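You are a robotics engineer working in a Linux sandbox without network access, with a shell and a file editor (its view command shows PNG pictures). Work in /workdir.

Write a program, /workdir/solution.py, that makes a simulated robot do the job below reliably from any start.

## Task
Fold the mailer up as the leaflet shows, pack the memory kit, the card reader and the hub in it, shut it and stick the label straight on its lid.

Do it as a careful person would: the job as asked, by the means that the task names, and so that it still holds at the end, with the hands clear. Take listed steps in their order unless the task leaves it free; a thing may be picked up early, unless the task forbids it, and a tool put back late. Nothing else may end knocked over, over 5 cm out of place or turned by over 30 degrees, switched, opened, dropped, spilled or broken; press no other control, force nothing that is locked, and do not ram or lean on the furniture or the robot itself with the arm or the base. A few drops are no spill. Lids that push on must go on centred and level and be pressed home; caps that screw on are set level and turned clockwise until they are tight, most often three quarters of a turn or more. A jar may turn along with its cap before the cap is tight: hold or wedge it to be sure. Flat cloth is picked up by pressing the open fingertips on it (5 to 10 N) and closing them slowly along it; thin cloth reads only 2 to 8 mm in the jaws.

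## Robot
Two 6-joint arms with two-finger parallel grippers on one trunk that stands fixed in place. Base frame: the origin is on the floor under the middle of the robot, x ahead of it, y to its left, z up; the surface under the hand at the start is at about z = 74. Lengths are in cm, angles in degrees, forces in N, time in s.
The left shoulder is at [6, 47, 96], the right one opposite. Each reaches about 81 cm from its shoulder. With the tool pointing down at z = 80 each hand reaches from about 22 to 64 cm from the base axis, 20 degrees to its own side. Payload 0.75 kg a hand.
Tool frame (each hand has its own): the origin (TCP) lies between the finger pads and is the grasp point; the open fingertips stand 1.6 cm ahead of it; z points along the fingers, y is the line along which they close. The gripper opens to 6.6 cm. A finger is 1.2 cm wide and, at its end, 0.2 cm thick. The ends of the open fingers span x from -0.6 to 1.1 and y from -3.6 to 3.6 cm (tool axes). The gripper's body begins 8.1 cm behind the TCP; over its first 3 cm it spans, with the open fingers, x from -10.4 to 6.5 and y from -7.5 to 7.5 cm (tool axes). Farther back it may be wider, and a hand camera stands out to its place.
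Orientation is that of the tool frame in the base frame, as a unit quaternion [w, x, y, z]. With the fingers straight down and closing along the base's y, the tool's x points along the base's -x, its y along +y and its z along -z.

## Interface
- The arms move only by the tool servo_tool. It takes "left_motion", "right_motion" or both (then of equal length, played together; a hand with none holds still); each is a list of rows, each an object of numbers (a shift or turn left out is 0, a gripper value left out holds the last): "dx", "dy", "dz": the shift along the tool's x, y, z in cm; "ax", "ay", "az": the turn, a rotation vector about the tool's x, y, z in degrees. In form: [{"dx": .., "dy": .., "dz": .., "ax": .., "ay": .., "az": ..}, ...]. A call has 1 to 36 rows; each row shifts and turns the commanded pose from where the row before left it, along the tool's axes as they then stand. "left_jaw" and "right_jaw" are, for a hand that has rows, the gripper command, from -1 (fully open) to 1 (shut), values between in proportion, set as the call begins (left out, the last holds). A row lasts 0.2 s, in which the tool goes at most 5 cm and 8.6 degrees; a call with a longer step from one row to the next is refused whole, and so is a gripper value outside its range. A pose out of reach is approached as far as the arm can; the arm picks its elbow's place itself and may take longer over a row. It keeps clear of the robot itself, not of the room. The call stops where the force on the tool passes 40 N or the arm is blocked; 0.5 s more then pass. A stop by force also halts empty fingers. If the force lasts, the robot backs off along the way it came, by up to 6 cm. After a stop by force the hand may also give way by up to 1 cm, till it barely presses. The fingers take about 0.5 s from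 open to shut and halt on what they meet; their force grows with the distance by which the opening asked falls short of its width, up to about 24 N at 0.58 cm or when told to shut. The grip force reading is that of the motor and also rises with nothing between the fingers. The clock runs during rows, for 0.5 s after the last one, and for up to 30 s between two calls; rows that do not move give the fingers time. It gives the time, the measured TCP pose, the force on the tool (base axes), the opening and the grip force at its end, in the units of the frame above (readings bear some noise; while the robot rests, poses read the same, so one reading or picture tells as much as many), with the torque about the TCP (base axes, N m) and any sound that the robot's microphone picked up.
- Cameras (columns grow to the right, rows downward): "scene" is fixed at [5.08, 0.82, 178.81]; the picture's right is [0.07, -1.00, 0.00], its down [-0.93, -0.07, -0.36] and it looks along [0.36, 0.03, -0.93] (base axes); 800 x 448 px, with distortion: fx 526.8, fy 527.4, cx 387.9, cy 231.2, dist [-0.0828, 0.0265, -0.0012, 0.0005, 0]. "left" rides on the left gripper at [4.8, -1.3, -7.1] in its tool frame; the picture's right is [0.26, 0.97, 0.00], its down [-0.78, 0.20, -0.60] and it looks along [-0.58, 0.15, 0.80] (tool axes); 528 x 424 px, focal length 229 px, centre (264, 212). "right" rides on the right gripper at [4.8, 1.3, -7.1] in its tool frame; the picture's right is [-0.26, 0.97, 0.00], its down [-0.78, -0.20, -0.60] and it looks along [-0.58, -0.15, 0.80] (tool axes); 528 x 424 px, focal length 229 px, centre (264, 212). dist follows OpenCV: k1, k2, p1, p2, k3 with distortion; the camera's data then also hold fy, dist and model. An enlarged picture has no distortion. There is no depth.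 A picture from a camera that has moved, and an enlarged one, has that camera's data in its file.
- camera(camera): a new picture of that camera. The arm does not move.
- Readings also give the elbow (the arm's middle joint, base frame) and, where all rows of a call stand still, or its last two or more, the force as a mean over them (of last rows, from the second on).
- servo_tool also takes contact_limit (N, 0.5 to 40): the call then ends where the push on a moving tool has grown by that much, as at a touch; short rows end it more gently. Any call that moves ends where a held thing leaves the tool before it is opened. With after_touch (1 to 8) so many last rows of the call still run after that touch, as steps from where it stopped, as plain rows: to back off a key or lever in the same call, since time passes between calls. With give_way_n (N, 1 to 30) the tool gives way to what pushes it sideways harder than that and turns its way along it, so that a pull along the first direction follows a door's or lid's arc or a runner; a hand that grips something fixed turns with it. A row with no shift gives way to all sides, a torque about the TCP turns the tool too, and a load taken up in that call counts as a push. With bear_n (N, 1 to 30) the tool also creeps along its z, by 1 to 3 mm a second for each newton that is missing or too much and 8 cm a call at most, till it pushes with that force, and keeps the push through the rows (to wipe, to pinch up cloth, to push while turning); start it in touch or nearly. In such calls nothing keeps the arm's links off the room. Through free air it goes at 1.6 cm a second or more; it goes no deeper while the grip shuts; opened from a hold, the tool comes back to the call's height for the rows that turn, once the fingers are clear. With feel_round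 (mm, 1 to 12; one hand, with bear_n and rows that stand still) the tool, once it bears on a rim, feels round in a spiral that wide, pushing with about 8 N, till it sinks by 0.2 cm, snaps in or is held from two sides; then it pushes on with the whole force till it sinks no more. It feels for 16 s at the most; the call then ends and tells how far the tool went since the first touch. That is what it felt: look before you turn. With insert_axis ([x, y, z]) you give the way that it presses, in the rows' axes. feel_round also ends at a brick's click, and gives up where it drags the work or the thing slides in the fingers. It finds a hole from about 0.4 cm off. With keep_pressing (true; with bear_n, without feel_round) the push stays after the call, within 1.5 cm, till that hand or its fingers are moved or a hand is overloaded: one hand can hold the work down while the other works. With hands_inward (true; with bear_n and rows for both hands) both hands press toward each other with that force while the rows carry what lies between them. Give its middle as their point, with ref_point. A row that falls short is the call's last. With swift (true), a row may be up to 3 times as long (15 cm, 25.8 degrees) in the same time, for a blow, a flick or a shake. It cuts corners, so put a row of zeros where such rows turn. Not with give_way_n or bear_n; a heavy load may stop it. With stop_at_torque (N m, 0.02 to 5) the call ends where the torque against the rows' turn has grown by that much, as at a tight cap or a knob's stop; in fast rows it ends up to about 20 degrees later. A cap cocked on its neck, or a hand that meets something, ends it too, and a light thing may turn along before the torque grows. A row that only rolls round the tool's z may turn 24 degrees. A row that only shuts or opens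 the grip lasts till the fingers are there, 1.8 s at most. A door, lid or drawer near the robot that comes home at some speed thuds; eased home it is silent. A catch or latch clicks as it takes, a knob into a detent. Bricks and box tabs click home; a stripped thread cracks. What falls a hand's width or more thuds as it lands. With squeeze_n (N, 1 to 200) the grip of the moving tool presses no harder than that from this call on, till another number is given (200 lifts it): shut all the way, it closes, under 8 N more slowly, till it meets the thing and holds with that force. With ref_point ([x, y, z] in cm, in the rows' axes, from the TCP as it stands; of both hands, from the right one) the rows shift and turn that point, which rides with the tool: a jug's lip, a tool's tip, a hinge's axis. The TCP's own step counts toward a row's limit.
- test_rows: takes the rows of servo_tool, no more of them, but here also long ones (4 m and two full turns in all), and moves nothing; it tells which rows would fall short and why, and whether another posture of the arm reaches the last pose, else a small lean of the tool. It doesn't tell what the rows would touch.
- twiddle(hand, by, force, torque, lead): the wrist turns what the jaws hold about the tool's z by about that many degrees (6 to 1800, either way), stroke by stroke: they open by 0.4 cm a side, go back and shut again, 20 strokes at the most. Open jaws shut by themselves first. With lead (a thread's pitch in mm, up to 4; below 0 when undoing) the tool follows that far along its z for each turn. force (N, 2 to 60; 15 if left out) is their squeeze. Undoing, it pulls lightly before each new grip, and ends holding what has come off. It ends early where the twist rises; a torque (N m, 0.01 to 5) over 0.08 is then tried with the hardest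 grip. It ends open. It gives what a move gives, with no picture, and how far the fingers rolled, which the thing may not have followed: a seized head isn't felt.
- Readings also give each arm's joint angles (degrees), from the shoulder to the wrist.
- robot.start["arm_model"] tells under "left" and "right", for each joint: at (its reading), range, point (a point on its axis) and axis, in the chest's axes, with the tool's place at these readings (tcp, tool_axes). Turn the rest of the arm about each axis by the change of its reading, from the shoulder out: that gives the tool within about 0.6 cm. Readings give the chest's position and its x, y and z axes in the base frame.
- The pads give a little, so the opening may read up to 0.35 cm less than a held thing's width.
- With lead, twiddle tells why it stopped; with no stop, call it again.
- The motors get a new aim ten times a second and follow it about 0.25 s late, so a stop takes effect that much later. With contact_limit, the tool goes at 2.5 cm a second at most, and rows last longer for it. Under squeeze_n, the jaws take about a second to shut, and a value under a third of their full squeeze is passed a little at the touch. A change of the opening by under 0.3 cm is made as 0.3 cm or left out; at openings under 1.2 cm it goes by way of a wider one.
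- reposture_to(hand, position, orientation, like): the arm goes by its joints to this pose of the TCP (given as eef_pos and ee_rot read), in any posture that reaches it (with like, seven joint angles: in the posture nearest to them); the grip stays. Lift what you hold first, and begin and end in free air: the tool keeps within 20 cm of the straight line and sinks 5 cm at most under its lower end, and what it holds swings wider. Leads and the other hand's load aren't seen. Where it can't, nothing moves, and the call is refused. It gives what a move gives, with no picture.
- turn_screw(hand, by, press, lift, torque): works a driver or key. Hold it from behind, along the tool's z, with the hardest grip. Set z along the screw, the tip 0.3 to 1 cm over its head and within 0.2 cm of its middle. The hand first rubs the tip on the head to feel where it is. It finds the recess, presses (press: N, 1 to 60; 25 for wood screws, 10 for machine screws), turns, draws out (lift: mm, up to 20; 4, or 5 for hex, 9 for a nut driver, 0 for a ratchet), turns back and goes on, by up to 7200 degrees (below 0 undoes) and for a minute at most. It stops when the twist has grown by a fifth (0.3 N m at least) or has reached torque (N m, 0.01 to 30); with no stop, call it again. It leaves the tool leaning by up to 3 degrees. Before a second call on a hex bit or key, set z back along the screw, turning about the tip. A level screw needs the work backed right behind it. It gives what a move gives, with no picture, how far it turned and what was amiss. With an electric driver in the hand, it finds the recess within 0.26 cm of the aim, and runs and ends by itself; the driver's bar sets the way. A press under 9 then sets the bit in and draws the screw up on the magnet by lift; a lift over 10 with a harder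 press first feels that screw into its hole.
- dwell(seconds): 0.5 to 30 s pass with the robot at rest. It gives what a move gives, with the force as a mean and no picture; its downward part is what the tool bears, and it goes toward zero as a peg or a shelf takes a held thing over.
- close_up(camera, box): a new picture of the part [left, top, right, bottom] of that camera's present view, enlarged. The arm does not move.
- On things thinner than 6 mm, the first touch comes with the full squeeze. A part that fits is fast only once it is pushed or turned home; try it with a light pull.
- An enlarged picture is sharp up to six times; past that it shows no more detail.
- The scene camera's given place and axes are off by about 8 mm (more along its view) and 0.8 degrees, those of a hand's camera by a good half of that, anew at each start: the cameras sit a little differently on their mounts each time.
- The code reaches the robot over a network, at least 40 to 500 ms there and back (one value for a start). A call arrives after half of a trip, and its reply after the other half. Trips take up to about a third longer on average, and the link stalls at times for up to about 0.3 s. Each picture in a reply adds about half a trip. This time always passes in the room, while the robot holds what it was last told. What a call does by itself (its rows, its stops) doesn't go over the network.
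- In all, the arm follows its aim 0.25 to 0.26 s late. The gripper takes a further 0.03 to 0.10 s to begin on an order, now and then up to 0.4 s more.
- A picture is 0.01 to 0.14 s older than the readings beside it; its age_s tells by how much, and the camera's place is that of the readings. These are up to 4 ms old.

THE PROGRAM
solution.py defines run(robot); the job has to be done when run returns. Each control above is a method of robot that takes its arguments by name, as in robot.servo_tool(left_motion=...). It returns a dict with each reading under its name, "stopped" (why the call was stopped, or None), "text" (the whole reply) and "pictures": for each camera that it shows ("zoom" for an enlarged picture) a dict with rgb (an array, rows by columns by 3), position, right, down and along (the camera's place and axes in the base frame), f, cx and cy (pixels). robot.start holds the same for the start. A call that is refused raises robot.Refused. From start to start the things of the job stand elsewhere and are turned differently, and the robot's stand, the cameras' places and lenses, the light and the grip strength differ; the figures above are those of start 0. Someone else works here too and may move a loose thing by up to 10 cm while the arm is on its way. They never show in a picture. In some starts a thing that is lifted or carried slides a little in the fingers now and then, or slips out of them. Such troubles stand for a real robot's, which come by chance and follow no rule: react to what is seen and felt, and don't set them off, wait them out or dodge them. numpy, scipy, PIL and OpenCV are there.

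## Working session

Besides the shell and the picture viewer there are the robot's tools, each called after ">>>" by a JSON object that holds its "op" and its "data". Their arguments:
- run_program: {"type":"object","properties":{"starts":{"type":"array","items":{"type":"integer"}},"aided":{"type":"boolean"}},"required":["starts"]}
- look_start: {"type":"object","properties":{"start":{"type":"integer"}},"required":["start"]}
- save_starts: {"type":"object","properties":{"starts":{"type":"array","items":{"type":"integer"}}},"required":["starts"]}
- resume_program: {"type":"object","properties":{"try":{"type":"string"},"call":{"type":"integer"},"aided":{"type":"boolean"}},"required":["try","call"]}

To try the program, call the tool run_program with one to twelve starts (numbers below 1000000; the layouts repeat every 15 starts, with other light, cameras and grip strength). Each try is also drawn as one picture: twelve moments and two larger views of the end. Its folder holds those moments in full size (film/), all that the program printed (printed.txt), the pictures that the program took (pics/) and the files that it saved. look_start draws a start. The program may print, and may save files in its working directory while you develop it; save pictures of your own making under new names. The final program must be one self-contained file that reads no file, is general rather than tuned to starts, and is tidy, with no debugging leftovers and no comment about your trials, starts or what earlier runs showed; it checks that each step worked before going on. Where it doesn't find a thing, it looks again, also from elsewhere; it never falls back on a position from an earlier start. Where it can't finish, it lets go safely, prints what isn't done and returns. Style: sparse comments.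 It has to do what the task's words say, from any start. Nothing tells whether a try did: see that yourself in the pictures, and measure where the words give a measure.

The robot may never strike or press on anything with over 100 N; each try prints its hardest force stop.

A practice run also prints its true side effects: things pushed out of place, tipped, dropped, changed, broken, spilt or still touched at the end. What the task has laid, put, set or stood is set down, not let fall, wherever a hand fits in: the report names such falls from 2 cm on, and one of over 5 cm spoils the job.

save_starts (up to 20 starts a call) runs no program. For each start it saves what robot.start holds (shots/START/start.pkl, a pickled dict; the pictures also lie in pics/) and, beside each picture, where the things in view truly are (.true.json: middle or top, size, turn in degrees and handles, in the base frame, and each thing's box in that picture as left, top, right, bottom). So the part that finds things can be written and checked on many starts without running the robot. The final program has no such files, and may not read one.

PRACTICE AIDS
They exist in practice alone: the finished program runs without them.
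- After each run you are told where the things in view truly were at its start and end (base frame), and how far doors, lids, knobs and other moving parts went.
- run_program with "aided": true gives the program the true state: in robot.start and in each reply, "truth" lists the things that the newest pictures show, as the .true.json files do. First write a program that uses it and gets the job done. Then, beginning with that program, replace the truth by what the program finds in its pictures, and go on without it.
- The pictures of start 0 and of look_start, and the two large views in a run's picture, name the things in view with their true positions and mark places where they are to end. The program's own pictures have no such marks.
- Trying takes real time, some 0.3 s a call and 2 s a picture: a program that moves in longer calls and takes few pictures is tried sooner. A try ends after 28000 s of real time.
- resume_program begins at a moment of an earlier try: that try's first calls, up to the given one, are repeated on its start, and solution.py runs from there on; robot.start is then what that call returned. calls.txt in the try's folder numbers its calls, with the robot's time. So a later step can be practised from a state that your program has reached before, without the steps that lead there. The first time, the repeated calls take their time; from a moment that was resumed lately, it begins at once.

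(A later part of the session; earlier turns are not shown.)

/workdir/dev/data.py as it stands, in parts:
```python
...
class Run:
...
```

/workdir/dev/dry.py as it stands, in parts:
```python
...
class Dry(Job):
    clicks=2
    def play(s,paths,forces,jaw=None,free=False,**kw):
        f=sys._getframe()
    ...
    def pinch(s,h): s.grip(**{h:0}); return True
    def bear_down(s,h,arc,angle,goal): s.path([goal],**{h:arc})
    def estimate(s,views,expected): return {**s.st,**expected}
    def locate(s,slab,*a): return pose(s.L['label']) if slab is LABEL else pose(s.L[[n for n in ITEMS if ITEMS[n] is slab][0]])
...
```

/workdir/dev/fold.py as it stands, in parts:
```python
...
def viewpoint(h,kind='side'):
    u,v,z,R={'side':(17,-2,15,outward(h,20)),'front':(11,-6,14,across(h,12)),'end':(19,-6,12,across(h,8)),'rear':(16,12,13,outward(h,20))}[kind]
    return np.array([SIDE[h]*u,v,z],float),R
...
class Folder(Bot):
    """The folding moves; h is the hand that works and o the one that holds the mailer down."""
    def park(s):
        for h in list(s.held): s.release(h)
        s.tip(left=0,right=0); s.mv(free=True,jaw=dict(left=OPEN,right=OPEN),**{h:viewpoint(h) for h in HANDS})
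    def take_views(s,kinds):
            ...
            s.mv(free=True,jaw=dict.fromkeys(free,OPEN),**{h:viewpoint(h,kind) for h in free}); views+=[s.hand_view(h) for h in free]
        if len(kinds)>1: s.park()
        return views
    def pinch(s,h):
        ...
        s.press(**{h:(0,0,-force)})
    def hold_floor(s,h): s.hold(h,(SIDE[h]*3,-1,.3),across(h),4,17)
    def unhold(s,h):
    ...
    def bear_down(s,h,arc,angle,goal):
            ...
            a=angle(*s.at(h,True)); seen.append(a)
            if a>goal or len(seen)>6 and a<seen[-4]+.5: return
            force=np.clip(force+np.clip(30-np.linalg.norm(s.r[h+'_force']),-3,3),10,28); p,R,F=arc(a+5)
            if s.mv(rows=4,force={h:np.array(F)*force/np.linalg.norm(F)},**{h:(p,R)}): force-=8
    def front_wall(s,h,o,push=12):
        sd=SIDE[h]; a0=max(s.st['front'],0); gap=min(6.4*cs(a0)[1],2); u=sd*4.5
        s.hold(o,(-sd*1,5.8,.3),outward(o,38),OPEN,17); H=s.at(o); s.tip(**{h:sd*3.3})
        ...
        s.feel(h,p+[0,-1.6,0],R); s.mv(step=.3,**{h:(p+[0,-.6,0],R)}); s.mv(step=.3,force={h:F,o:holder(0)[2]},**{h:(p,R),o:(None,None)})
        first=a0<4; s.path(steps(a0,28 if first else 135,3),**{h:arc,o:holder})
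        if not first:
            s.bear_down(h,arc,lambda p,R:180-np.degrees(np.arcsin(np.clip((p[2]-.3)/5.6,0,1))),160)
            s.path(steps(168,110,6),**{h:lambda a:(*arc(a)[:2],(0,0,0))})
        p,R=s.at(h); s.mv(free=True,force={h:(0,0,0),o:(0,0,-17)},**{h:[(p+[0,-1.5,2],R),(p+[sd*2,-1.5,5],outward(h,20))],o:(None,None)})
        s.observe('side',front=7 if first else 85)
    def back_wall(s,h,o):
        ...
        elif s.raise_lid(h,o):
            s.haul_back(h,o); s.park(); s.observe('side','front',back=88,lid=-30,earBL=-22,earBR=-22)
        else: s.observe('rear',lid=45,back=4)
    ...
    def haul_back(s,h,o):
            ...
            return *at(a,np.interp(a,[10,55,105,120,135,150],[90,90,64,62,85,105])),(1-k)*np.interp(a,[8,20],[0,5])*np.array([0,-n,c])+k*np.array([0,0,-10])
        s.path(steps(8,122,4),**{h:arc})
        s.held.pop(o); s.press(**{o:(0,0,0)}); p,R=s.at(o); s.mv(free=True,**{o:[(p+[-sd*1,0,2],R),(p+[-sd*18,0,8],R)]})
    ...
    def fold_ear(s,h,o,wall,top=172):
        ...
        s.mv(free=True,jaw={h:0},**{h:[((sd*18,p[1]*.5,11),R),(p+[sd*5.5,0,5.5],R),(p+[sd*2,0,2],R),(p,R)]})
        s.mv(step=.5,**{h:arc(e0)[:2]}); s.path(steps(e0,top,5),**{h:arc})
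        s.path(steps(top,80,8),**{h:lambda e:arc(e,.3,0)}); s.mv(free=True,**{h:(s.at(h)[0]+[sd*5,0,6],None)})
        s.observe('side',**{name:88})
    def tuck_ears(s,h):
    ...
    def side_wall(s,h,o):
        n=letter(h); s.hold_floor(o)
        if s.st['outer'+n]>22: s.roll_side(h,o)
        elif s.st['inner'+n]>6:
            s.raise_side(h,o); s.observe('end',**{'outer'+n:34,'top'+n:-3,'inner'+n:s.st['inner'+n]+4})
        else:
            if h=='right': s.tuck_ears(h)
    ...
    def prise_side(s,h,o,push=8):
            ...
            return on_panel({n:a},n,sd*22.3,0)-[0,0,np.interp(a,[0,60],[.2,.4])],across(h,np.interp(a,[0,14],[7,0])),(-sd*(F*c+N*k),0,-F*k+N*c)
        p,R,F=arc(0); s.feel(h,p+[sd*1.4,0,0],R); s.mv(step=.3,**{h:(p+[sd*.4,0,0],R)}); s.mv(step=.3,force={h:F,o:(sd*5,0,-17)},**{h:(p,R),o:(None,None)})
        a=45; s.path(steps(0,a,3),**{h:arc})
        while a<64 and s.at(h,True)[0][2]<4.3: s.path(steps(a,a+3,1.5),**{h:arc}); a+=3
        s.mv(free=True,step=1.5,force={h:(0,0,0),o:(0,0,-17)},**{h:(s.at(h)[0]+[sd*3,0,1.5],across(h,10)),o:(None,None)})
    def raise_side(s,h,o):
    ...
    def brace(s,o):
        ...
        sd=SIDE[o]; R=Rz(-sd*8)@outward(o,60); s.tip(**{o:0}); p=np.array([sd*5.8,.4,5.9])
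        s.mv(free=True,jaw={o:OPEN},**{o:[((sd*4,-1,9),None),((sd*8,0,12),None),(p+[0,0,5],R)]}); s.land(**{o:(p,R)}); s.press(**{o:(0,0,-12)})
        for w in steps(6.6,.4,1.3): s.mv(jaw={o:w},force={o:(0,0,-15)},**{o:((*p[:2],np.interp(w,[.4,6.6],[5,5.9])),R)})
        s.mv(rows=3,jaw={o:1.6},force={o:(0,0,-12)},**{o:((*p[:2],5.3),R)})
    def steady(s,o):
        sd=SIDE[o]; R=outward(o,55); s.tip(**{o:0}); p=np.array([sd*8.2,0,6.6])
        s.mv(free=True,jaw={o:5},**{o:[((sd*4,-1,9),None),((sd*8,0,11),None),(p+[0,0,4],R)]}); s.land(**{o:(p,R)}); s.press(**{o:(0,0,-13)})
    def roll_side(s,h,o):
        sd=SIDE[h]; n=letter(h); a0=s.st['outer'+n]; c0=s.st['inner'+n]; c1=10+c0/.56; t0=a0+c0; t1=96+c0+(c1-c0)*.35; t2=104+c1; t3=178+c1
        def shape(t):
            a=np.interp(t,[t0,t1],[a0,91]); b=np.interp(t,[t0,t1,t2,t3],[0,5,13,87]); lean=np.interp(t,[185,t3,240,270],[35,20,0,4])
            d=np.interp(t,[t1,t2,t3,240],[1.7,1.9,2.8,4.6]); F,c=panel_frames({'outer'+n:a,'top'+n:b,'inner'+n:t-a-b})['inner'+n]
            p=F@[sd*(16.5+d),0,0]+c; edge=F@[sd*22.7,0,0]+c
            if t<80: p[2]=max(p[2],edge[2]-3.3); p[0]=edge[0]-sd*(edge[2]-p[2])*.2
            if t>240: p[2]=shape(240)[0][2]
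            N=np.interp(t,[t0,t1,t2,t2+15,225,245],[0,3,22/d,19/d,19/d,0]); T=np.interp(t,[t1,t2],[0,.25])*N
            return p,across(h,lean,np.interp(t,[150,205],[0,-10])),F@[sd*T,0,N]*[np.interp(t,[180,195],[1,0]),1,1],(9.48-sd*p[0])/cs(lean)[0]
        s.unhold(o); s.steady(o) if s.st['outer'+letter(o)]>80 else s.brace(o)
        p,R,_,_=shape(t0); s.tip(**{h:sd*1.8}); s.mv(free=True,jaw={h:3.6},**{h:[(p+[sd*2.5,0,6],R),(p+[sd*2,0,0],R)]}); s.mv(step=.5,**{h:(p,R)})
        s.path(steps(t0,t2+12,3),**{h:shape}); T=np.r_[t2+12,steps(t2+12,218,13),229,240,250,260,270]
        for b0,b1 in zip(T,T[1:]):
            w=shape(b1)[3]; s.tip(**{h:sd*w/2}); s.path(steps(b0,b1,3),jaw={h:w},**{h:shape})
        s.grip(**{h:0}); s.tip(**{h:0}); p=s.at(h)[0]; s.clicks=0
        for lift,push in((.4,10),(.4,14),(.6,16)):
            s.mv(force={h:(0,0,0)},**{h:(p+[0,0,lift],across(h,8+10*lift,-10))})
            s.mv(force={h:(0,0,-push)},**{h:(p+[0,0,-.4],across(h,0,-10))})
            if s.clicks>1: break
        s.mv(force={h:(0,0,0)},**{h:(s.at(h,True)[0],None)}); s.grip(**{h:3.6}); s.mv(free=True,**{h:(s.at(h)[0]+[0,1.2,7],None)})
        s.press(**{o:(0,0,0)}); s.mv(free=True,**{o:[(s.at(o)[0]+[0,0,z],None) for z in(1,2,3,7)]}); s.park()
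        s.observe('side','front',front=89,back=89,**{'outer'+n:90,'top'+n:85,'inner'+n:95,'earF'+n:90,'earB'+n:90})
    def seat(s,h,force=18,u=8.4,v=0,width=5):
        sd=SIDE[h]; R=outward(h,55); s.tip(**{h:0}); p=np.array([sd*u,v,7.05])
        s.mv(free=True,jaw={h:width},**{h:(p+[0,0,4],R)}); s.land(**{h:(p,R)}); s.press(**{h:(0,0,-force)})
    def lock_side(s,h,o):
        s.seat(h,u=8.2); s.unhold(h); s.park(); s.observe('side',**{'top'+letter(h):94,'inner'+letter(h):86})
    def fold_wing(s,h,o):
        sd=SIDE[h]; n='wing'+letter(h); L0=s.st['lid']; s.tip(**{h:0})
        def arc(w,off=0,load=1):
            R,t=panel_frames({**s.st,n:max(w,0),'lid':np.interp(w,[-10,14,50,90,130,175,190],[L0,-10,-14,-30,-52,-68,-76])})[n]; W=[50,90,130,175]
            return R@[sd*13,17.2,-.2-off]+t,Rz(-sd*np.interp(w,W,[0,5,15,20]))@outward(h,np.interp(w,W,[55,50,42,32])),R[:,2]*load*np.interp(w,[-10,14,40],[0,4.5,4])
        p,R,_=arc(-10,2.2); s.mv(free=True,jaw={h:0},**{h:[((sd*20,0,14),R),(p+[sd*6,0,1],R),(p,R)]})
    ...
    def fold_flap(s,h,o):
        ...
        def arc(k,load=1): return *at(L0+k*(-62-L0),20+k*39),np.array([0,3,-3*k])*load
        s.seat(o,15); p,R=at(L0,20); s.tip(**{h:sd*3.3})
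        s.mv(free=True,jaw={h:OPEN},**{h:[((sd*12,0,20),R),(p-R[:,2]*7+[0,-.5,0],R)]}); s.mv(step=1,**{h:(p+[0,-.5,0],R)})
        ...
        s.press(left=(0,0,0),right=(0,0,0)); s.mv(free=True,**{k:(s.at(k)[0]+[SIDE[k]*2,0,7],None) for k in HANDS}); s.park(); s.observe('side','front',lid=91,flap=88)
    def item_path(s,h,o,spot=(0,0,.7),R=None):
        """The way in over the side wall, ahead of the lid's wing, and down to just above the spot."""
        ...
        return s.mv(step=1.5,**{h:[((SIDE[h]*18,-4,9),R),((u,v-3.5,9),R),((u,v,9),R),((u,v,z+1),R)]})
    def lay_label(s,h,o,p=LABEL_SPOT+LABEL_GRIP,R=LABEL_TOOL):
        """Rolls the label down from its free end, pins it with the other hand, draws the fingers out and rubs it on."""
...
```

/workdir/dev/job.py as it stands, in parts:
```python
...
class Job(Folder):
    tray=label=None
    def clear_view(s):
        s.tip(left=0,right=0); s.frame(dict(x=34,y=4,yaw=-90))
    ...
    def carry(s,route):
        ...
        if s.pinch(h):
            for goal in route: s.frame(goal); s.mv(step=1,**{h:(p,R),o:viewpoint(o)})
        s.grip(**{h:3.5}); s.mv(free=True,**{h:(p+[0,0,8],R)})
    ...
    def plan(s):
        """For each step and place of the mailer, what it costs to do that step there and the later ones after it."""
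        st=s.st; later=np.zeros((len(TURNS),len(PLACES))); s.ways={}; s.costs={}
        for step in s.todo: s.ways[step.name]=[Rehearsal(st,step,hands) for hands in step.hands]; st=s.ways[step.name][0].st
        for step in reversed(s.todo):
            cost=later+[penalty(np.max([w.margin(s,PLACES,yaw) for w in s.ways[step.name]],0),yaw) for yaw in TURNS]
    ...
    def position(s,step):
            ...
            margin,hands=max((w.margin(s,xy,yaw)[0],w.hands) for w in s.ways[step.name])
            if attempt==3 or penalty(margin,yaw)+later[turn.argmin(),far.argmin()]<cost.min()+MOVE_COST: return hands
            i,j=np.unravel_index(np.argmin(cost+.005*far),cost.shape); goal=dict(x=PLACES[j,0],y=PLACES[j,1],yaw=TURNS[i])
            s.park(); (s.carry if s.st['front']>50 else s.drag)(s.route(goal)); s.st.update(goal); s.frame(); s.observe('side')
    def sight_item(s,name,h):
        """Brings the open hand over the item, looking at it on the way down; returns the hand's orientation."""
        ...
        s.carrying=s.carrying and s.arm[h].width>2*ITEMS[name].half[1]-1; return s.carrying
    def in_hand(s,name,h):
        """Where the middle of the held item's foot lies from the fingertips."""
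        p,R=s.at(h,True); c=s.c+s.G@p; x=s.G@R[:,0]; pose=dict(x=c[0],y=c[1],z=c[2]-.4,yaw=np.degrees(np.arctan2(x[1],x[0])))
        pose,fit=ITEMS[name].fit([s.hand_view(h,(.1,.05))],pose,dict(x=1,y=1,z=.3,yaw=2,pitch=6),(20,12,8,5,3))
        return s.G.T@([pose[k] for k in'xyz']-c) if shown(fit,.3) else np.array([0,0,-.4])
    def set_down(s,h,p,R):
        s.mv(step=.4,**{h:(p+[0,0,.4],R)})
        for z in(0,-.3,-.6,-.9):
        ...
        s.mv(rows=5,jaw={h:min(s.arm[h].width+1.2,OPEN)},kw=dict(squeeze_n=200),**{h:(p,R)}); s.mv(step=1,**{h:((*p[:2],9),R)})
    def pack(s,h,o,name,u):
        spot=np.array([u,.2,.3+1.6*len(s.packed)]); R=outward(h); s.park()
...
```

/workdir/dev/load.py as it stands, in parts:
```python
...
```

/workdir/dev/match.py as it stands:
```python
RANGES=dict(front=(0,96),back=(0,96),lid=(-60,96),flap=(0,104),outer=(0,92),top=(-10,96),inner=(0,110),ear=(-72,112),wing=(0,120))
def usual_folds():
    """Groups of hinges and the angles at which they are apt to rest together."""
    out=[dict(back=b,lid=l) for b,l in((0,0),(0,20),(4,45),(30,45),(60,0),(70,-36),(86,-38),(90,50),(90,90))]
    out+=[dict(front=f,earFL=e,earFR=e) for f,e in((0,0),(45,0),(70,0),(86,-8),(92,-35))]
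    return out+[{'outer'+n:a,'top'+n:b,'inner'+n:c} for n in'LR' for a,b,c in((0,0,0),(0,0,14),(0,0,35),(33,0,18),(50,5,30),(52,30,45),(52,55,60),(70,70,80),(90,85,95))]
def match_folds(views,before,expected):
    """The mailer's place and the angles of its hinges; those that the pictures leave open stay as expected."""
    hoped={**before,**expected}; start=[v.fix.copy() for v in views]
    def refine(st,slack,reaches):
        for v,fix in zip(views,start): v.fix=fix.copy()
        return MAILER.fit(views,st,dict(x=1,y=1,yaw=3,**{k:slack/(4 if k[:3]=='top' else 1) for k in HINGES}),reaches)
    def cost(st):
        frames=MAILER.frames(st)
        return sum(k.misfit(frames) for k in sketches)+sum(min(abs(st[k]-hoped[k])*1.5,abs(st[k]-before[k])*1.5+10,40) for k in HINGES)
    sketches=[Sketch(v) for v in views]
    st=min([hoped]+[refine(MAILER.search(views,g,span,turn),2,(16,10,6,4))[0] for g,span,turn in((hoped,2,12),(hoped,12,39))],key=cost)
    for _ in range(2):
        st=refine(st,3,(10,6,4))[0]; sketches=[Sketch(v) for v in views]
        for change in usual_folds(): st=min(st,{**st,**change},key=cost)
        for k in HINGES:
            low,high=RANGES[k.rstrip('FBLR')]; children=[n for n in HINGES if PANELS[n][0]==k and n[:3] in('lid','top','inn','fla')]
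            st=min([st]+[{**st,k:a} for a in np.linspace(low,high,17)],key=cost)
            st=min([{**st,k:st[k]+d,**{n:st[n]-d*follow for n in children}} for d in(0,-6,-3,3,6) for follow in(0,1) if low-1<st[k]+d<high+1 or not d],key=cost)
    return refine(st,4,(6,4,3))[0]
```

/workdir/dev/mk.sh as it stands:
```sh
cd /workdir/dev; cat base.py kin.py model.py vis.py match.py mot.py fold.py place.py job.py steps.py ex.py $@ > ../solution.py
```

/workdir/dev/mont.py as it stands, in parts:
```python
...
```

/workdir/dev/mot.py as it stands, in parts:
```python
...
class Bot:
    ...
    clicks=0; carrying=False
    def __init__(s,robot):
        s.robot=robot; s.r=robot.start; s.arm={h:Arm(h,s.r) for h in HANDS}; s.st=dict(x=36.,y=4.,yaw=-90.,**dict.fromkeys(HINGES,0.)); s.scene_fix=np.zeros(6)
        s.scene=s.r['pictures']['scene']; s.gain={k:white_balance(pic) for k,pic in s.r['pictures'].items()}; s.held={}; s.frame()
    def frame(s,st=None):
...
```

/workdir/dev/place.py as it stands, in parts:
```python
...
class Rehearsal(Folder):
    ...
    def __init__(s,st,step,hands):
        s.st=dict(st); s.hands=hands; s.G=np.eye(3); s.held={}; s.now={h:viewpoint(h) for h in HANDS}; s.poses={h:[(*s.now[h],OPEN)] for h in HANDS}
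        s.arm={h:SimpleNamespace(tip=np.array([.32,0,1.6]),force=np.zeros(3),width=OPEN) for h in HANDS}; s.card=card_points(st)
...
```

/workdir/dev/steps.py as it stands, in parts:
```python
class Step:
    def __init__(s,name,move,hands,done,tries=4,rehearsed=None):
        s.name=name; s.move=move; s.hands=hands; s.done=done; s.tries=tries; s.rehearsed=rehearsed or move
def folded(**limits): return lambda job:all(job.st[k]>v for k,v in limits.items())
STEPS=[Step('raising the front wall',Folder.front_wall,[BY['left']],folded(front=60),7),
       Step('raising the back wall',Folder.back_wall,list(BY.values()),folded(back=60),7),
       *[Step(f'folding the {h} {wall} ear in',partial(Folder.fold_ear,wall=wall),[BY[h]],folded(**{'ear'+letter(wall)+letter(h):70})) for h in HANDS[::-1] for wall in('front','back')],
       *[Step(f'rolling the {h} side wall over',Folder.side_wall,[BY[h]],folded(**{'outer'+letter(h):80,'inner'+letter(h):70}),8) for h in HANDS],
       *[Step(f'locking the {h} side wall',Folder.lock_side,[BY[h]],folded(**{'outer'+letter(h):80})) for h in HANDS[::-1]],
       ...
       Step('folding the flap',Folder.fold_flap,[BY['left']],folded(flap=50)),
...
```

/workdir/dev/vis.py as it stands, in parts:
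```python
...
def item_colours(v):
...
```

View /tmp/a.png

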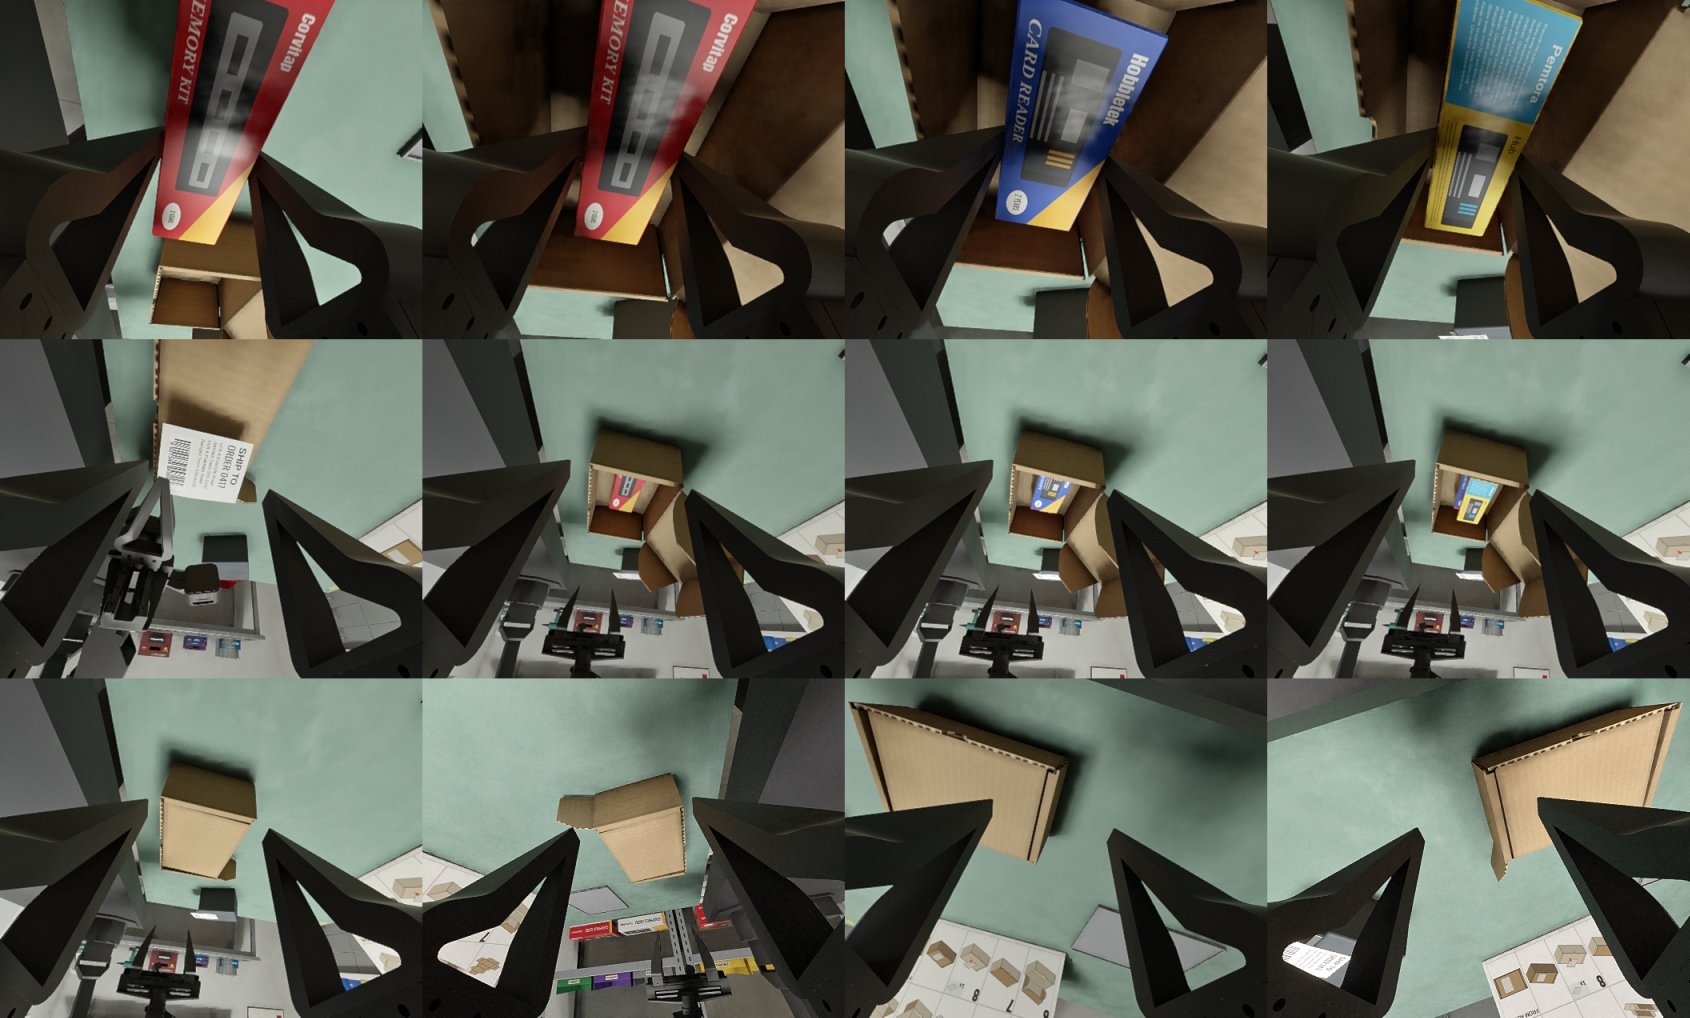

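```bash
cd /workdir/dev && cat > v1.py <<'E'
exec(open('/workdir/dev/data.py').read())
ims=[]; N=int(sys.argv[1])
for spec in sys.argv[2:]:
    name,i=spec.split(':'); r=Run(name); o=r.obs[int(i)]; V=r.views(o)
    before={**o.st}; st=match_folds(V,before,o.exp)
    print(spec,o.why,len(V),{k:(round(st[k]),round(o.true[k])) for k in st if o.true and k in o.true and abs(st[k]-o.true[k])>4})
    ims+=[wire(v,st) for v in V[-N:]]+[V[0].pic['rgb']*0]*(N-len(V[-N:]))
show(ims,3 if N==3 else 4,.9)
E
python v1.py 2 067_start8:15 067_start5:16 067_start8:14 067_start5:17; python v1.py 3 067_start8:4 >/dev/null; cp /tmp/a.png /tmp/b.png; python v1.py 2 067_start8:15 067_start5:16 067_start8:14 067_start5:17 >/dev/null; python mont.py /tmp/c.png 1 .9 /tmp/a.png /tmp/b.png; python - <<'E'
import cv2,numpy as np
a=cv2.imread('/tmp/a.png');b=cv2.imread('/tmp/b.png')
b=np.pad(b,((0,0),(0,a.shape[1]-b.shape[1]),(0,0)))
cv2.imwrite('/tmp/a.png',np.vstack([a,b]))
E
```

```text
067_start8:15 side_wall 2 {'innerL': (22, 16)}
067_start5:16 side_wall 2 {'topL': (0, -10), 'earBL': (86, 90)}
067_start8:14 side_wall 2 {'front': (96, 90), 'lid': (-37, -32)}
067_start5:17 side_wall 2 {'topL': (-3, 1)}
```

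View /tmp/a.png

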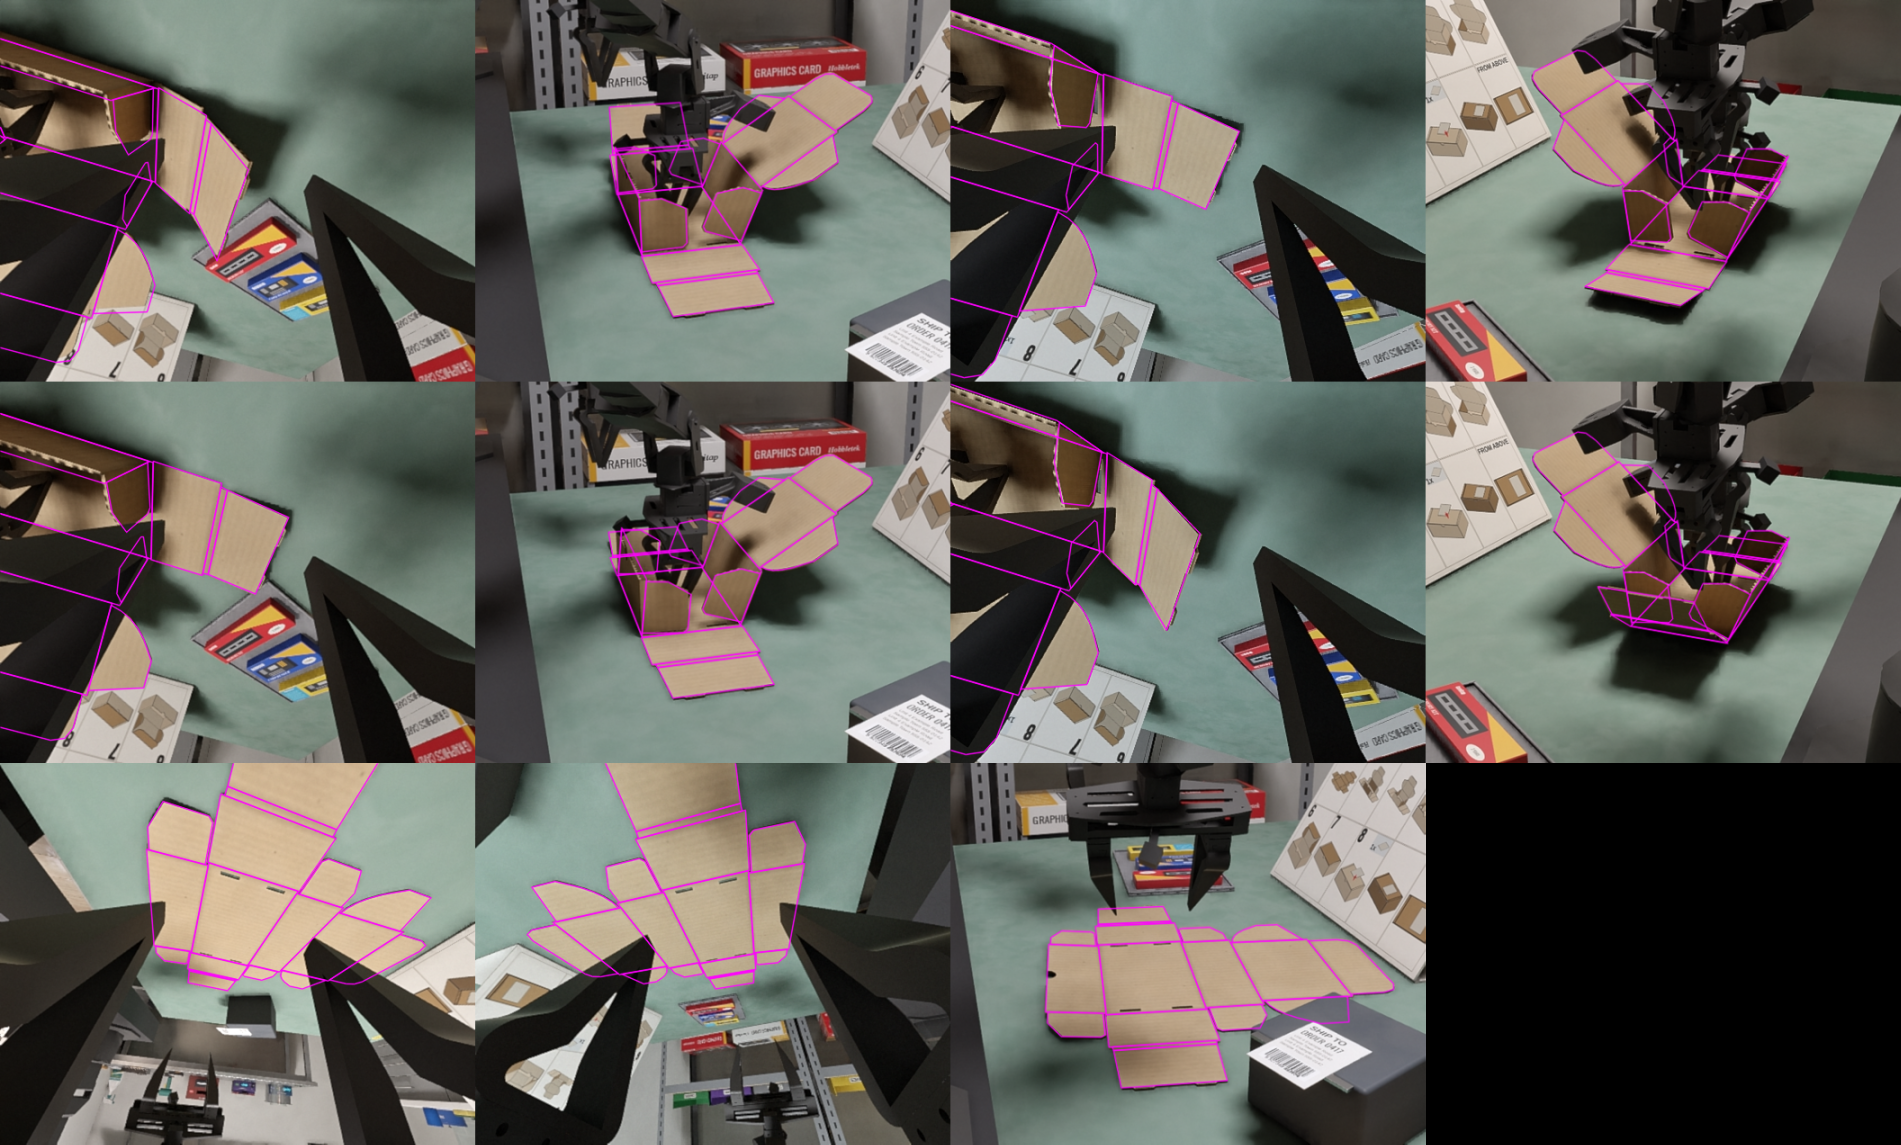

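```bash
cd /workdir/dev && mkdir -p bak && cp *.py bak/ && python - <<'E'
import re
def sub(f,a,b,n=1):
    t=open(f).read(); assert t.count(a)>=1,(f,a); assert n!=1 or t.count(a)==1,(f,a,t.count(a)); open(f,'w').write(t.replace(a,b))
# estimator
open('match.py','w').write('''RANGES=dict(front=(0,96),back=(0,96),lid=(-60,96),flap=(0,104),outer=(0,92),top=(-10,96),inner=(0,110),ear=(-72,112),wing=(0,120))
def usual_folds():
    """Groups of hinges and the angles at which they are apt to rest together."""
    out=[dict(back=b,lid=l) for b,l in((0,0),(0,20),(4,45),(30,45),(60,0),(70,-36),(86,-38),(90,50),(90,90))]
    out+=[dict(front=f,earFL=e,earFR=e) for f,e in((0,0),(45,0),(70,0),(86,-8),(92,-35))]
    return out+[{'outer'+n:a,'top'+n:b,'inner'+n:c} for n in'LR' for a,b,c in((0,0,0),(0,0,14),(0,0,35),(33,0,18),(50,5,30),(52,30,45),(52,55,60),(70,70,80),(90,85,95))]
def match_folds(views,before,expected):
    """The mailer's place and the angles of its hinges; those that the pictures leave open stay as expected."""
    hoped={**before,**expected}; start=[v.fix.copy() for v in views]
    loose={k:(1 if k in expected else .5 if before[k] else .05)/(4 if k[:3]=='top' else 1) for k in HINGES}
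    def refine(st,slack,reaches):
        for v,fix in zip(views,start): v.fix=fix.copy()
        st=MAILER.fit(views,st,dict(x=1,y=1,yaw=3,**{k:slack*loose[k] for k in HINGES}),reaches)[0]
        return {k:0. if k in HINGES and abs(a)<1 else a for k,a in st.items()}
    def surprise(k,a):
        if k in expected: return min(abs(a-hoped[k])*1.5,abs(a-before[k])*1.5+10,40)
        return min(abs(a-before[k])*(2 if before[k] else 10),150)
    def cost(st):
        frames=MAILER.frames(st); return sum(k.misfit(frames) for k in sketches)+sum(surprise(k,st[k]) for k in HINGES)
    sketches=[Sketch(v) for v in views]
    st=min([hoped]+[refine(MAILER.search(views,g,span,turn),2,(16,10,6,4)) for g,span,turn in((hoped,2,12),(hoped,12,39))],key=cost)
    for _ in range(2):
        st=refine(st,3,(10,6,4)); sketches=[Sketch(v) for v in views]
        for change in usual_folds(): st=min(st,{**st,**change},key=cost)
        for k in HINGES:
            low,high=RANGES[k.rstrip('FBLR')]; children=[n for n in HINGES if PANELS[n][0]==k and n[:3] in('lid','top','inn','fla')]
            st=min([st]+[{**st,k:a} for a in(before[k],hoped[k],*np.linspace(low,high,17))],key=cost)
            st=min([{**st,k:st[k]+d,**{n:st[n]-d*follow for n in children}} for d in(0,-6,-3,3,6) for follow in(0,1) if low-1<st[k]+d<high+1 or not d],key=cost)
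    return refine(st,4,(6,4,3))
''')
sub('vis.py',"return vivid,(1-vivid)*ramp(v.im[...,1],45,60),np.ptp(v.im,axis=2)","brown=ramp(v.red,.15,.25)*ramp(v.blue,-.1,-.2)\n    return vivid,(1-vivid)*np.maximum(ramp(v.im[...,1],45,60),brown),np.ptp(v.im,axis=2)")
sub('vis.py',"vivid=np.max(v.maps(hues),0); brown","vivid=np.max(v.maps(hues),0); brown")
# folds
sub('fold.py',"'rear':(16,12,13,outward(h,20))}","'rear':(16,12,13,outward(h,20)),'aft':(18,4,14,outward(h,20))}")
sub('fold.py',"        if len(kinds)>1: s.park()\n","")
sub('fold.py',"s.observe('side','front',","s.observe('front','side',",0)
sub('fold.py',"s.hold(h,(SIDE[h]*3,-1,.3),across(h),4,17)","s.hold(h,(SIDE[h]*1.8,-1,.3),across(h),OPEN,20)")
sub('fold.py',"o:(sd*5,0,-17)},**{h:(p,R),o:(None,None)})\n        a=45","o:(sd*5,0,-20)},**{h:(p,R),o:(None,None)})\n        a=45")
sub('fold.py',"force={h:(0,0,0),o:(0,0,-17)},**{h:(s.at(h)[0]+[sd*3,0,1.5]","force={h:(0,0,0),o:(0,0,-20)},**{h:(s.at(h)[0]+[sd*3,0,1.5]")
sub('fold.py',"            if a>goal or len(seen)>6 and a<seen[-4]+.5: return\n","            if a>goal or len(seen)>6 and a<seen[-4]+.5: break\n")
sub('fold.py',"p,R,F=arc(a+5)\n            if s.mv(rows=4,force={h:np.array(F)*force/np.linalg.norm(F)},**{h:(p,R)}): force-=8\n","p,R,F=arc(min(a+5,goal+2))\n            if s.mv(rows=4,force={h:np.array(F)*force/np.linalg.norm(F)},**{h:(p,R)}): force-=8\n        return a\n")
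sub('fold.py',"""            s.bear_down(h,arc,lambda p,R:180-np.degrees(np.arcsin(np.clip((p[2]-.3)/5.6,0,1))),160)
            s.path(steps(168,110,6),""","""            reached=s.bear_down(h,arc,lambda p,R:180-np.degrees(np.arcsin(np.clip((p[2]-.3)/5.6,0,1))),145)
            s.path(steps(reached,105,6),""")
sub('fold.py',"s.observe('side',front=7 if first else 85)","s.observe('side',**dict(front=6) if first else dict(front=85,earFL=-8,earFR=-8))")
sub('fold.py',"def front_wall(s,h,o,push=12):\n        sd=SIDE[h]; a0=max(s.st['front'],0);","def front_wall(s,h,o,push=12):\n        sd=SIDE[h]; a0=max(s.st['front'],0); first=a0<3 or a0<12 and not s.prised; s.prised=first;")
sub('fold.py',"        first=a0<4; s.path(steps(a0,28 if first else 135,3)","        s.path(steps(a0,30 if first else 135,3)")
sub('fold.py','''and o the one that holds the mailer down."""
''','''and o the one that holds the mailer down."""
    prised=False
''')
sub('fold.py',"back=88,lid=-30,earBL=-22,earBR=-22","back=84,lid=-33,earBL=-38,earBR=-38")
sub('fold.py',"s.path(steps(8,122,4),**{h:arc})","s.path(steps(s.st['back']+8,122,4),**{h:arc})")
sub('fold.py',"        s.mv(step=.5,**{h:arc(e0)[:2]}); s.path(steps(e0,top,5),**{h:arc})\n","        s.mv(step=.5,**{h:arc(e0)[:2]}); H=s.at(o); s.path(steps(e0,top,5),**{h:arc,o:lambda e:(*H,arc(e)[2]*[-1,-1,0]+[0,0,-20])}); s.press(**{o:(0,0,-20)})\n")
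sub('fold.py',"s.observe('side',**{name:88})","s.observe('aft' if wall=='front' else 'side',**{name:88,wall:s.st[wall]-6})")
t=open('fold.py').read(); a=t.index("    def roll_side"); b=t.index("    def fold_wing")
t=t[:a]+'''    def roll_side(s,h,o):
        """Rolls the inner wall over the ears, pinches it to the outer wall and presses the ridge till both tabs click."""
        sd=SIDE[h]; n=letter(h); a0=s.st['outer'+n]; b0=np.clip(s.st['top'+n],0,65); c0=min(s.st['inner'+n],60); c1=min(10+c0/.56,max(c0,48))
        t0=a0+b0+c0; t1=96+b0+c0+(c1-c0)*.35; t2=104+b0+c1; t3=178+c1
        def shape(t):
            a=np.interp(t,[t0,t1],[a0,91]); b=np.interp(t,[t0,t1,t2,t3],[b0,b0+5,b0+13,87]); lean=np.interp(t,[185,219,240,270],[35,20,0,4])
            d=np.interp(t,[120,145,219,240],[1.7,1.9,2.8,4.6]); F,c=panel_frames({'outer'+n:a,'top'+n:b,'inner'+n:t-a-b})['inner'+n]
            p=F@[sd*(16.5+d),0,0]+c; edge=F@[sd*22.7,0,0]+c
            if t<80: p[2]=max(p[2],edge[2]-3.3); p[0]=edge[0]-sd*(edge[2]-p[2])*.2
            if t>240: p[2]=shape(240)[0][2]
            N=np.interp(t,[t0,t1,t2,t2+15],[0,3,22/d,19/d])*np.interp(t,[225,245],[1,0]); T=np.interp(t,[t1,t2],[0,.25])*N
            return p,across(h,lean,np.interp(t,[150,205],[0,-10])),F@[sd*T,0,N]*[np.interp(t,[180,195],[1,0]),1,1],(9.48-sd*p[0])/cs(lean)[0]
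        s.unhold(o); s.steady(o) if s.st['outer'+letter(o)]>80 else s.brace(o)
        p,R,_,_=shape(t0); off=np.array([sd*2,0,3*max(-cs(t0)[0],0)]); s.tip(**{h:sd*1.8}); s.clicks=0
        s.mv(free=True,jaw={h:3.6},**{h:[(p+off+[sd*.5,0,6],R),(p+off,R)]}); s.mv(step=.5,**{h:(p,R)})
        T=[t2+12]+[t for t in(169,181,194,206,218,229,240,250,260,270) if t>t2+17]; s.path(steps(t0,T[0],3),**{h:shape})
        for start,end in zip(T,T[1:]):
            w=shape(end)[3]; s.tip(**{h:sd*w/2}); s.path(steps(start,end,3),jaw={h:w},**{h:shape})
        s.grip(**{h:0}); s.tip(**{h:0}); p=s.at(h)[0]; pinched=s.arm[h].width<1.8
        for lift,push in((.4,10),(.4,14)) if pinched else ():
            s.mv(force={h:(0,0,0)},**{h:(p+[0,0,lift],across(h,8+10*lift,-10))})
            s.mv(force={h:(0,0,-push)},**{h:(p+[0,0,-.4],across(h,0,-10))})
            if s.clicks>1: break
        s.mv(force={h:(0,0,0)},**{h:(s.at(h,True)[0],None)}); s.grip(**{h:3.6}); s.mv(free=True,**{h:(s.at(h)[0]+[0,1.2,7],None)})
        if pinched: s.seat(h,20,8.3); s.unhold(h)
        s.tabs[h]+=s.clicks; s.press(**{o:(0,0,0)}); s.mv(free=True,**{o:[(s.at(o)[0]+[0,0,z],None) for z in(1,2,3,7)]}); s.park()
        s.observe('front','side',front=88,back=86,**{'outer'+n:90,'top'+n:88,'inner'+n:92,'earF'+n:90,'earB'+n:90})
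        if s.st['outer'+n]<75: s.tabs[h]=0
    def seat(s,h,force=18,u=8.4,v=0,width=5):
        """Presses two fingertips on the ridge of a side wall."""
        sd=SIDE[h]; R=outward(h,55); s.tip(**{h:0}); p=np.array([sd*u,v,7.05])
        s.mv(free=True,jaw={h:width},**{h:(p+[0,0,4],R)}); s.land(**{h:(p,R)}); s.press(**{h:(0,0,-force)})
'''+t[b:]
a=t.index("    def steady"); b=t.index("    def roll_side")
t=t[:a]+t[b:]
t=t.replace("s.unhold(o); s.steady(o) if s.st['outer'+letter(o)]>80 else s.brace(o)","s.unhold(o); s.mv(free=True,**{o:[((-sd*3,-1,9),None),((-sd*8,0,12),None)]})\n        if s.st['outer'+letter(o)]>80: s.seat(o,15,8.3)\n        else: s.brace(o)")
t=t.replace("**{o:[((sd*4,-1,9),None),((sd*8,0,12),None),(p+[0,0,5],R)]})","**{o:(p+[0,0,5],R)})")
t=t.replace("""        n=letter(h); s.hold_floor(o)
        if s.st['outer'+n]>22: s.roll_side(h,o)
        elif s.st['inner'+n]>6:
            s.raise_side(h,o);""","""        n=letter(h)
        if s.st['outer'+n]>22: return s.roll_side(h,o)
        s.hold_floor(o)
        if s.st['inner'+n]>6:
            s.raise_side(h,o);""")
t=t.replace("s.unhold(o); s.mv(free=True,**{o:[((-sd*3,-1,9),None),((-sd*8,0,12),None)]})\n","if o in s.held: s.unhold(o); s.mv(free=True,**{o:[((-sd*3,-1,9),None),((-sd*8,0,12),None)]})\n")
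t=t.replace("s.seat(o,15); p,R=at(L0,20)","s.seat(o,19); p,R=at(L0,20)")
open('fold.py','w').write(t)
sub('mot.py',"s.held={}; s.frame()","s.held={}; s.tabs=dict(left=0,right=0); s.frame()")
sub('place.py',"    clicks=2\n","    clicks=property(lambda s:2,lambda s,n:None)\n")
sub('place.py',"s.G=np.eye(3); s.held={};","s.G=np.eye(3); s.held={}; s.tabs=dict(left=0,right=0);")
sub('place.py',"    def bear_down(s,h,arc,angle,goal): s.path([goal],**{h:arc})","    def bear_down(s,h,arc,angle,goal):\n        s.path([goal],**{h:arc}); return goal")
sub('dry.py',"    def bear_down(s,h,arc,angle,goal): s.path([goal],**{h:arc})","    def bear_down(s,h,arc,angle,goal): s.path([goal],**{h:arc}); return goal")
sub('dry.py',"    clicks=2\n","    clicks=property(lambda s:2,lambda s,n:None)\n")
# job
t=open('job.py').read()
t=t.replace("            for goal in route: s.frame(goal); s.mv(step=1,**{h:(p,R),o:viewpoint(o)})","            p=on_panel(dict(front=87),'front',SIDE[h]*3.5,-10.3)\n            for goal in route: s.frame(goal); s.mv(step=1,**{h:(p,R),o:viewpoint(o)})")
t=t.replace("<cost.min()+MOVE_COST: return hands","<cost.min()+MOVE_COST*(1+attempt**2): return hands")
t=t.replace("s.st.update(goal); s.frame(); s.observe('side')","s.st.update(goal); s.frame()\n            s.observe('side',**dict(front=86) if s.st['front']>50 else {})")
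t=t.replace("for step in s.todo: s.ways","for step in STEPS: s.ways").replace("reversed(s.todo)","reversed(STEPS)").replace("st=s.st; later=","st=dict.fromkeys(HINGES,0.); later=")
a=t.index("    def in_hand"); b=t.index("    def set_down")
t=t[:a]+'''    def in_hand(s,name,h):
        """Where the middle of the held item's foot lies from the fingertips; small differences from the grasp are noise."""
        p,R=s.at(h,True); c=s.c+s.G@p; x=s.G@R[:,0]; pose=dict(x=c[0],y=c[1],z=c[2]-.4,yaw=np.degrees(np.arctan2(x[1],x[0])))
        pose,fit=ITEMS[name].fit([s.hand_view(h,(.1,.05))],pose,dict(x=1,y=1,z=.2,yaw=2,pitch=4),(20,12,8,5,3))
        slid=s.G.T@([pose[k] for k in'xyz']-c)+[0,0,.4]
        return slid*shown(fit,.3)*ramp(np.abs(slid),.4,1.2)-[0,0,.4]
'''+t[b:]
a=t.index("    def pack")
t=t[:a]+'''    def pack(s,h,o,name):
        spot=np.array([0,.2,.3+1.6*len(s.packed)]); R=outward(h); s.park()
        if s.pick(name,h):
            s.frame(); s.mv(step=2,**{h:((SIDE[h]*22,-4,6),R)})
            if s.holds(name,h): s.item_path(h,o)
            if s.holds(name,h):
                p=spot-s.in_hand(name,h); s.mv(step=1.5,**{h:[((*p[:2],9),R),(p+[0,0,1],R)]})
                if s.holds(name,h): s.set_down(h,p,R)
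        s.carrying=False; s.frame(); p=s.at(h)[0]
        s.mv(free=True,kw=dict(squeeze_n=200),**{h:[((*p[:2],11),None),((min(p[0],-2),-3,13),R)]})
        if s.look_in_box(name,h,spot[2]): s.packed.append(name)
        s.observe('side')
    def look_in_box(s,name,h,z):
        s.mv(free=True,jaw={h:OPEN},**{h:((-2,-1,13),outward(h,-5))}); x,y=s.c[:2]
        pose=s.locate(ITEMS[name],[s.hand_view(h)],TABLE+z,(x-4,x+4),(y-5,y+5))
        if pose: s.items[name]=pose
        return pose
    def pick_label(s,h):
        s.label=s.find_label(); s.frame(s.label); s.tip(**{h:0}); R=LABEL_TOOL; p=LABEL_GRIP+[0,0,LABEL_HEIGHT]; back=R[:,2]*[1,1,0]
        s.mv(free=True,jaw={h:2.6},**{h:[((0,-3,20),across(h,20)),(p-back*3+[0,0,8],R),(p-back*4.5+[0,-1,0],R)]})
        s.mv(step=.5,**{h:(p,R)}); s.grip(**{h:1.3}); s.grip(**{h:0}); s.carrying=True
        s.mv(step=.4,**{h:[(p+[0,v,z],R) for v,z in((0,1),(.5,3),(1,5),(1,8))]}); s.frame()
    def sight_label(s,views,height,pitch):
        """The label's place over the lid and its turn from straight, if it shows there."""
        c=s.c+s.G@(LABEL_SPOT+[0,0,height]); guess=dict(x=c[0],y=c[1],z=c[2],yaw=s.st['yaw'],pitch=pitch)
        pose,fit=LABEL.fit(views,guess,dict(x=1,y=1,z=.5,yaw=6,pitch=8,roll=5),(30,20,12,8,5,3))
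        if shown(fit,.4): return s.G.T@([pose[k] for k in'xyz']-s.c),pose['yaw']-s.st['yaw']
    def stick_label(s,h,o):
        s.pick_label(h); p=LABEL_SPOT+LABEL_GRIP; R=LABEL_TOOL
        s.mv(free=True,step=2,**{h:(p+[0,0,5.5],R),o:((-2,0,17),outward(o,15))})
        seen=s.sight_label([s.hand_view(o)],4.8,-25)
        if seen:
            centre,turn=seen; centre[2]=p[2]; s.lay_label(h,o,LABEL_SPOT+Rz(-turn)@(p-centre),Rz(-turn)@R)
        s.carrying=False; s.park(); s.observe('side'); s.labelled=bool(s.sight_label(s.take_views(['front','side']),0,0))
    def work(s):
        if not any(s.calibrate() for _ in range(3)): raise Stuck('the hands do not see the mailer well enough')
        s.survey(); s.plan(); s.observe('side')
        s.carry_on()
    def undone(s):
        """The steps still to do, with those that have come undone."""
        s.finished={k.name for k in STEPS if (k.kept if k.name in s.finished else k.done)(s) and k.name in s.tried}
        return [k for k in STEPS if k.name not in s.finished]
    def carry_on(s):
        while todo:=s.undone():
            step=todo[0]; s.tried.append(step.name)
            if s.tried.count(step.name)>step.tries: raise Stuck(f'{step.name} did not work')
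            step.move(s,*s.position(step))
        s.park()
'''
t=t.replace("    tray=label=None\n","    def __init__(s,robot):\n        super().__init__(robot); s.tray=s.label=None; s.packed=[]; s.labelled=False; s.tried=[]; s.finished=set()\n")
open('job.py','w').write(t)
t=open('fold.py').read(); a=t.index("    def item_path"); b=t.index("    def lay_label")
t=t[:a]+'''    def item_path(s,h,o):
        """The way in over the side wall, ahead of the lid's wing."""
        s.mv(step=1.5,**{h:[(p,outward(h)) for p in((SIDE[h]*18,-4,9),(0,-3.3,9),(0,.2,9))]})
'''+t[b:]
open('fold.py','w').write(t)
open('steps.py','w').write('''class Step:
    """A move, the hands that may make it, and tests of whether it has worked and whether that still holds later on."""
    def __init__(s,name,move,hands,done,kept=None,tries=5,rehearsed=None):
        s.name=name; s.move=move; s.hands=hands; s.done=done; s.kept=kept or done; s.tries=tries; s.rehearsed=rehearsed or move
def beyond(**limits): return lambda job:any(job.st[k]>v for k,v in limits.items())
def ear_step(h,wall):
    ear='ear'+letter(wall)+letter(h)
    return Step(f'folding the {h} {wall} ear in',partial(Folder.fold_ear,wall=wall),[BY[h]],beyond(**{ear:70}),beyond(**{ear:50,'outer'+letter(h):22}),6)
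def side_step(h):
    up=beyond(**{'outer'+letter(h):78})
    return Step(f'locking the {h} side wall',Folder.side_wall,[BY[h]],lambda job:up(job) and job.tabs[h]>1,up,9)
def wing_step(h):
    wing='wing'+letter(h)
    return Step(f'folding the {h} wing',Folder.fold_wing,[BY[h]],beyond(**{wing:78}),beyond(**{wing:60,'lid':30}))
def pack_step(name):
    return Step(f'packing the {name}',partial(Job.pack,name=name),[BY['left']],lambda job:name in job.packed,tries=6,rehearsed=Folder.item_path)
STEPS=[Step('raising the front wall',Folder.front_wall,[BY['left']],beyond(front=76),beyond(front=35),8),
       Step('raising the back wall',Folder.back_wall,list(BY.values()),beyond(back=70),beyond(back=35),8),
       *[ear_step(h,wall) for h in('right','left') for wall in('front','back')],
       side_step('left'),side_step('right'),wing_step('right'),wing_step('left'),
       Step('folding the flap',Folder.fold_flap,[BY['left']],beyond(flap=50),beyond(flap=30,lid=30)),
       *map(pack_step,ITEMS),
       Step('shutting the lid',Folder.shut,[BY['left']],beyond(lid=84),beyond(lid=78)),
       Step('sticking the label on',Job.stick_label,[BY['right']],lambda job:job.labelled,tries=3,rehearsed=Folder.lay_label)]
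''')
E
grep -n "width=OPEN" place.py; sed -n 1,12p dry.py >/dev/null
```

```text
18:        s.arm={h:SimpleNamespace(tip=np.array([.32,0,1.6]),force=np.zeros(3),width=OPEN) for h in HANDS}; s.card=card_points(st)
```

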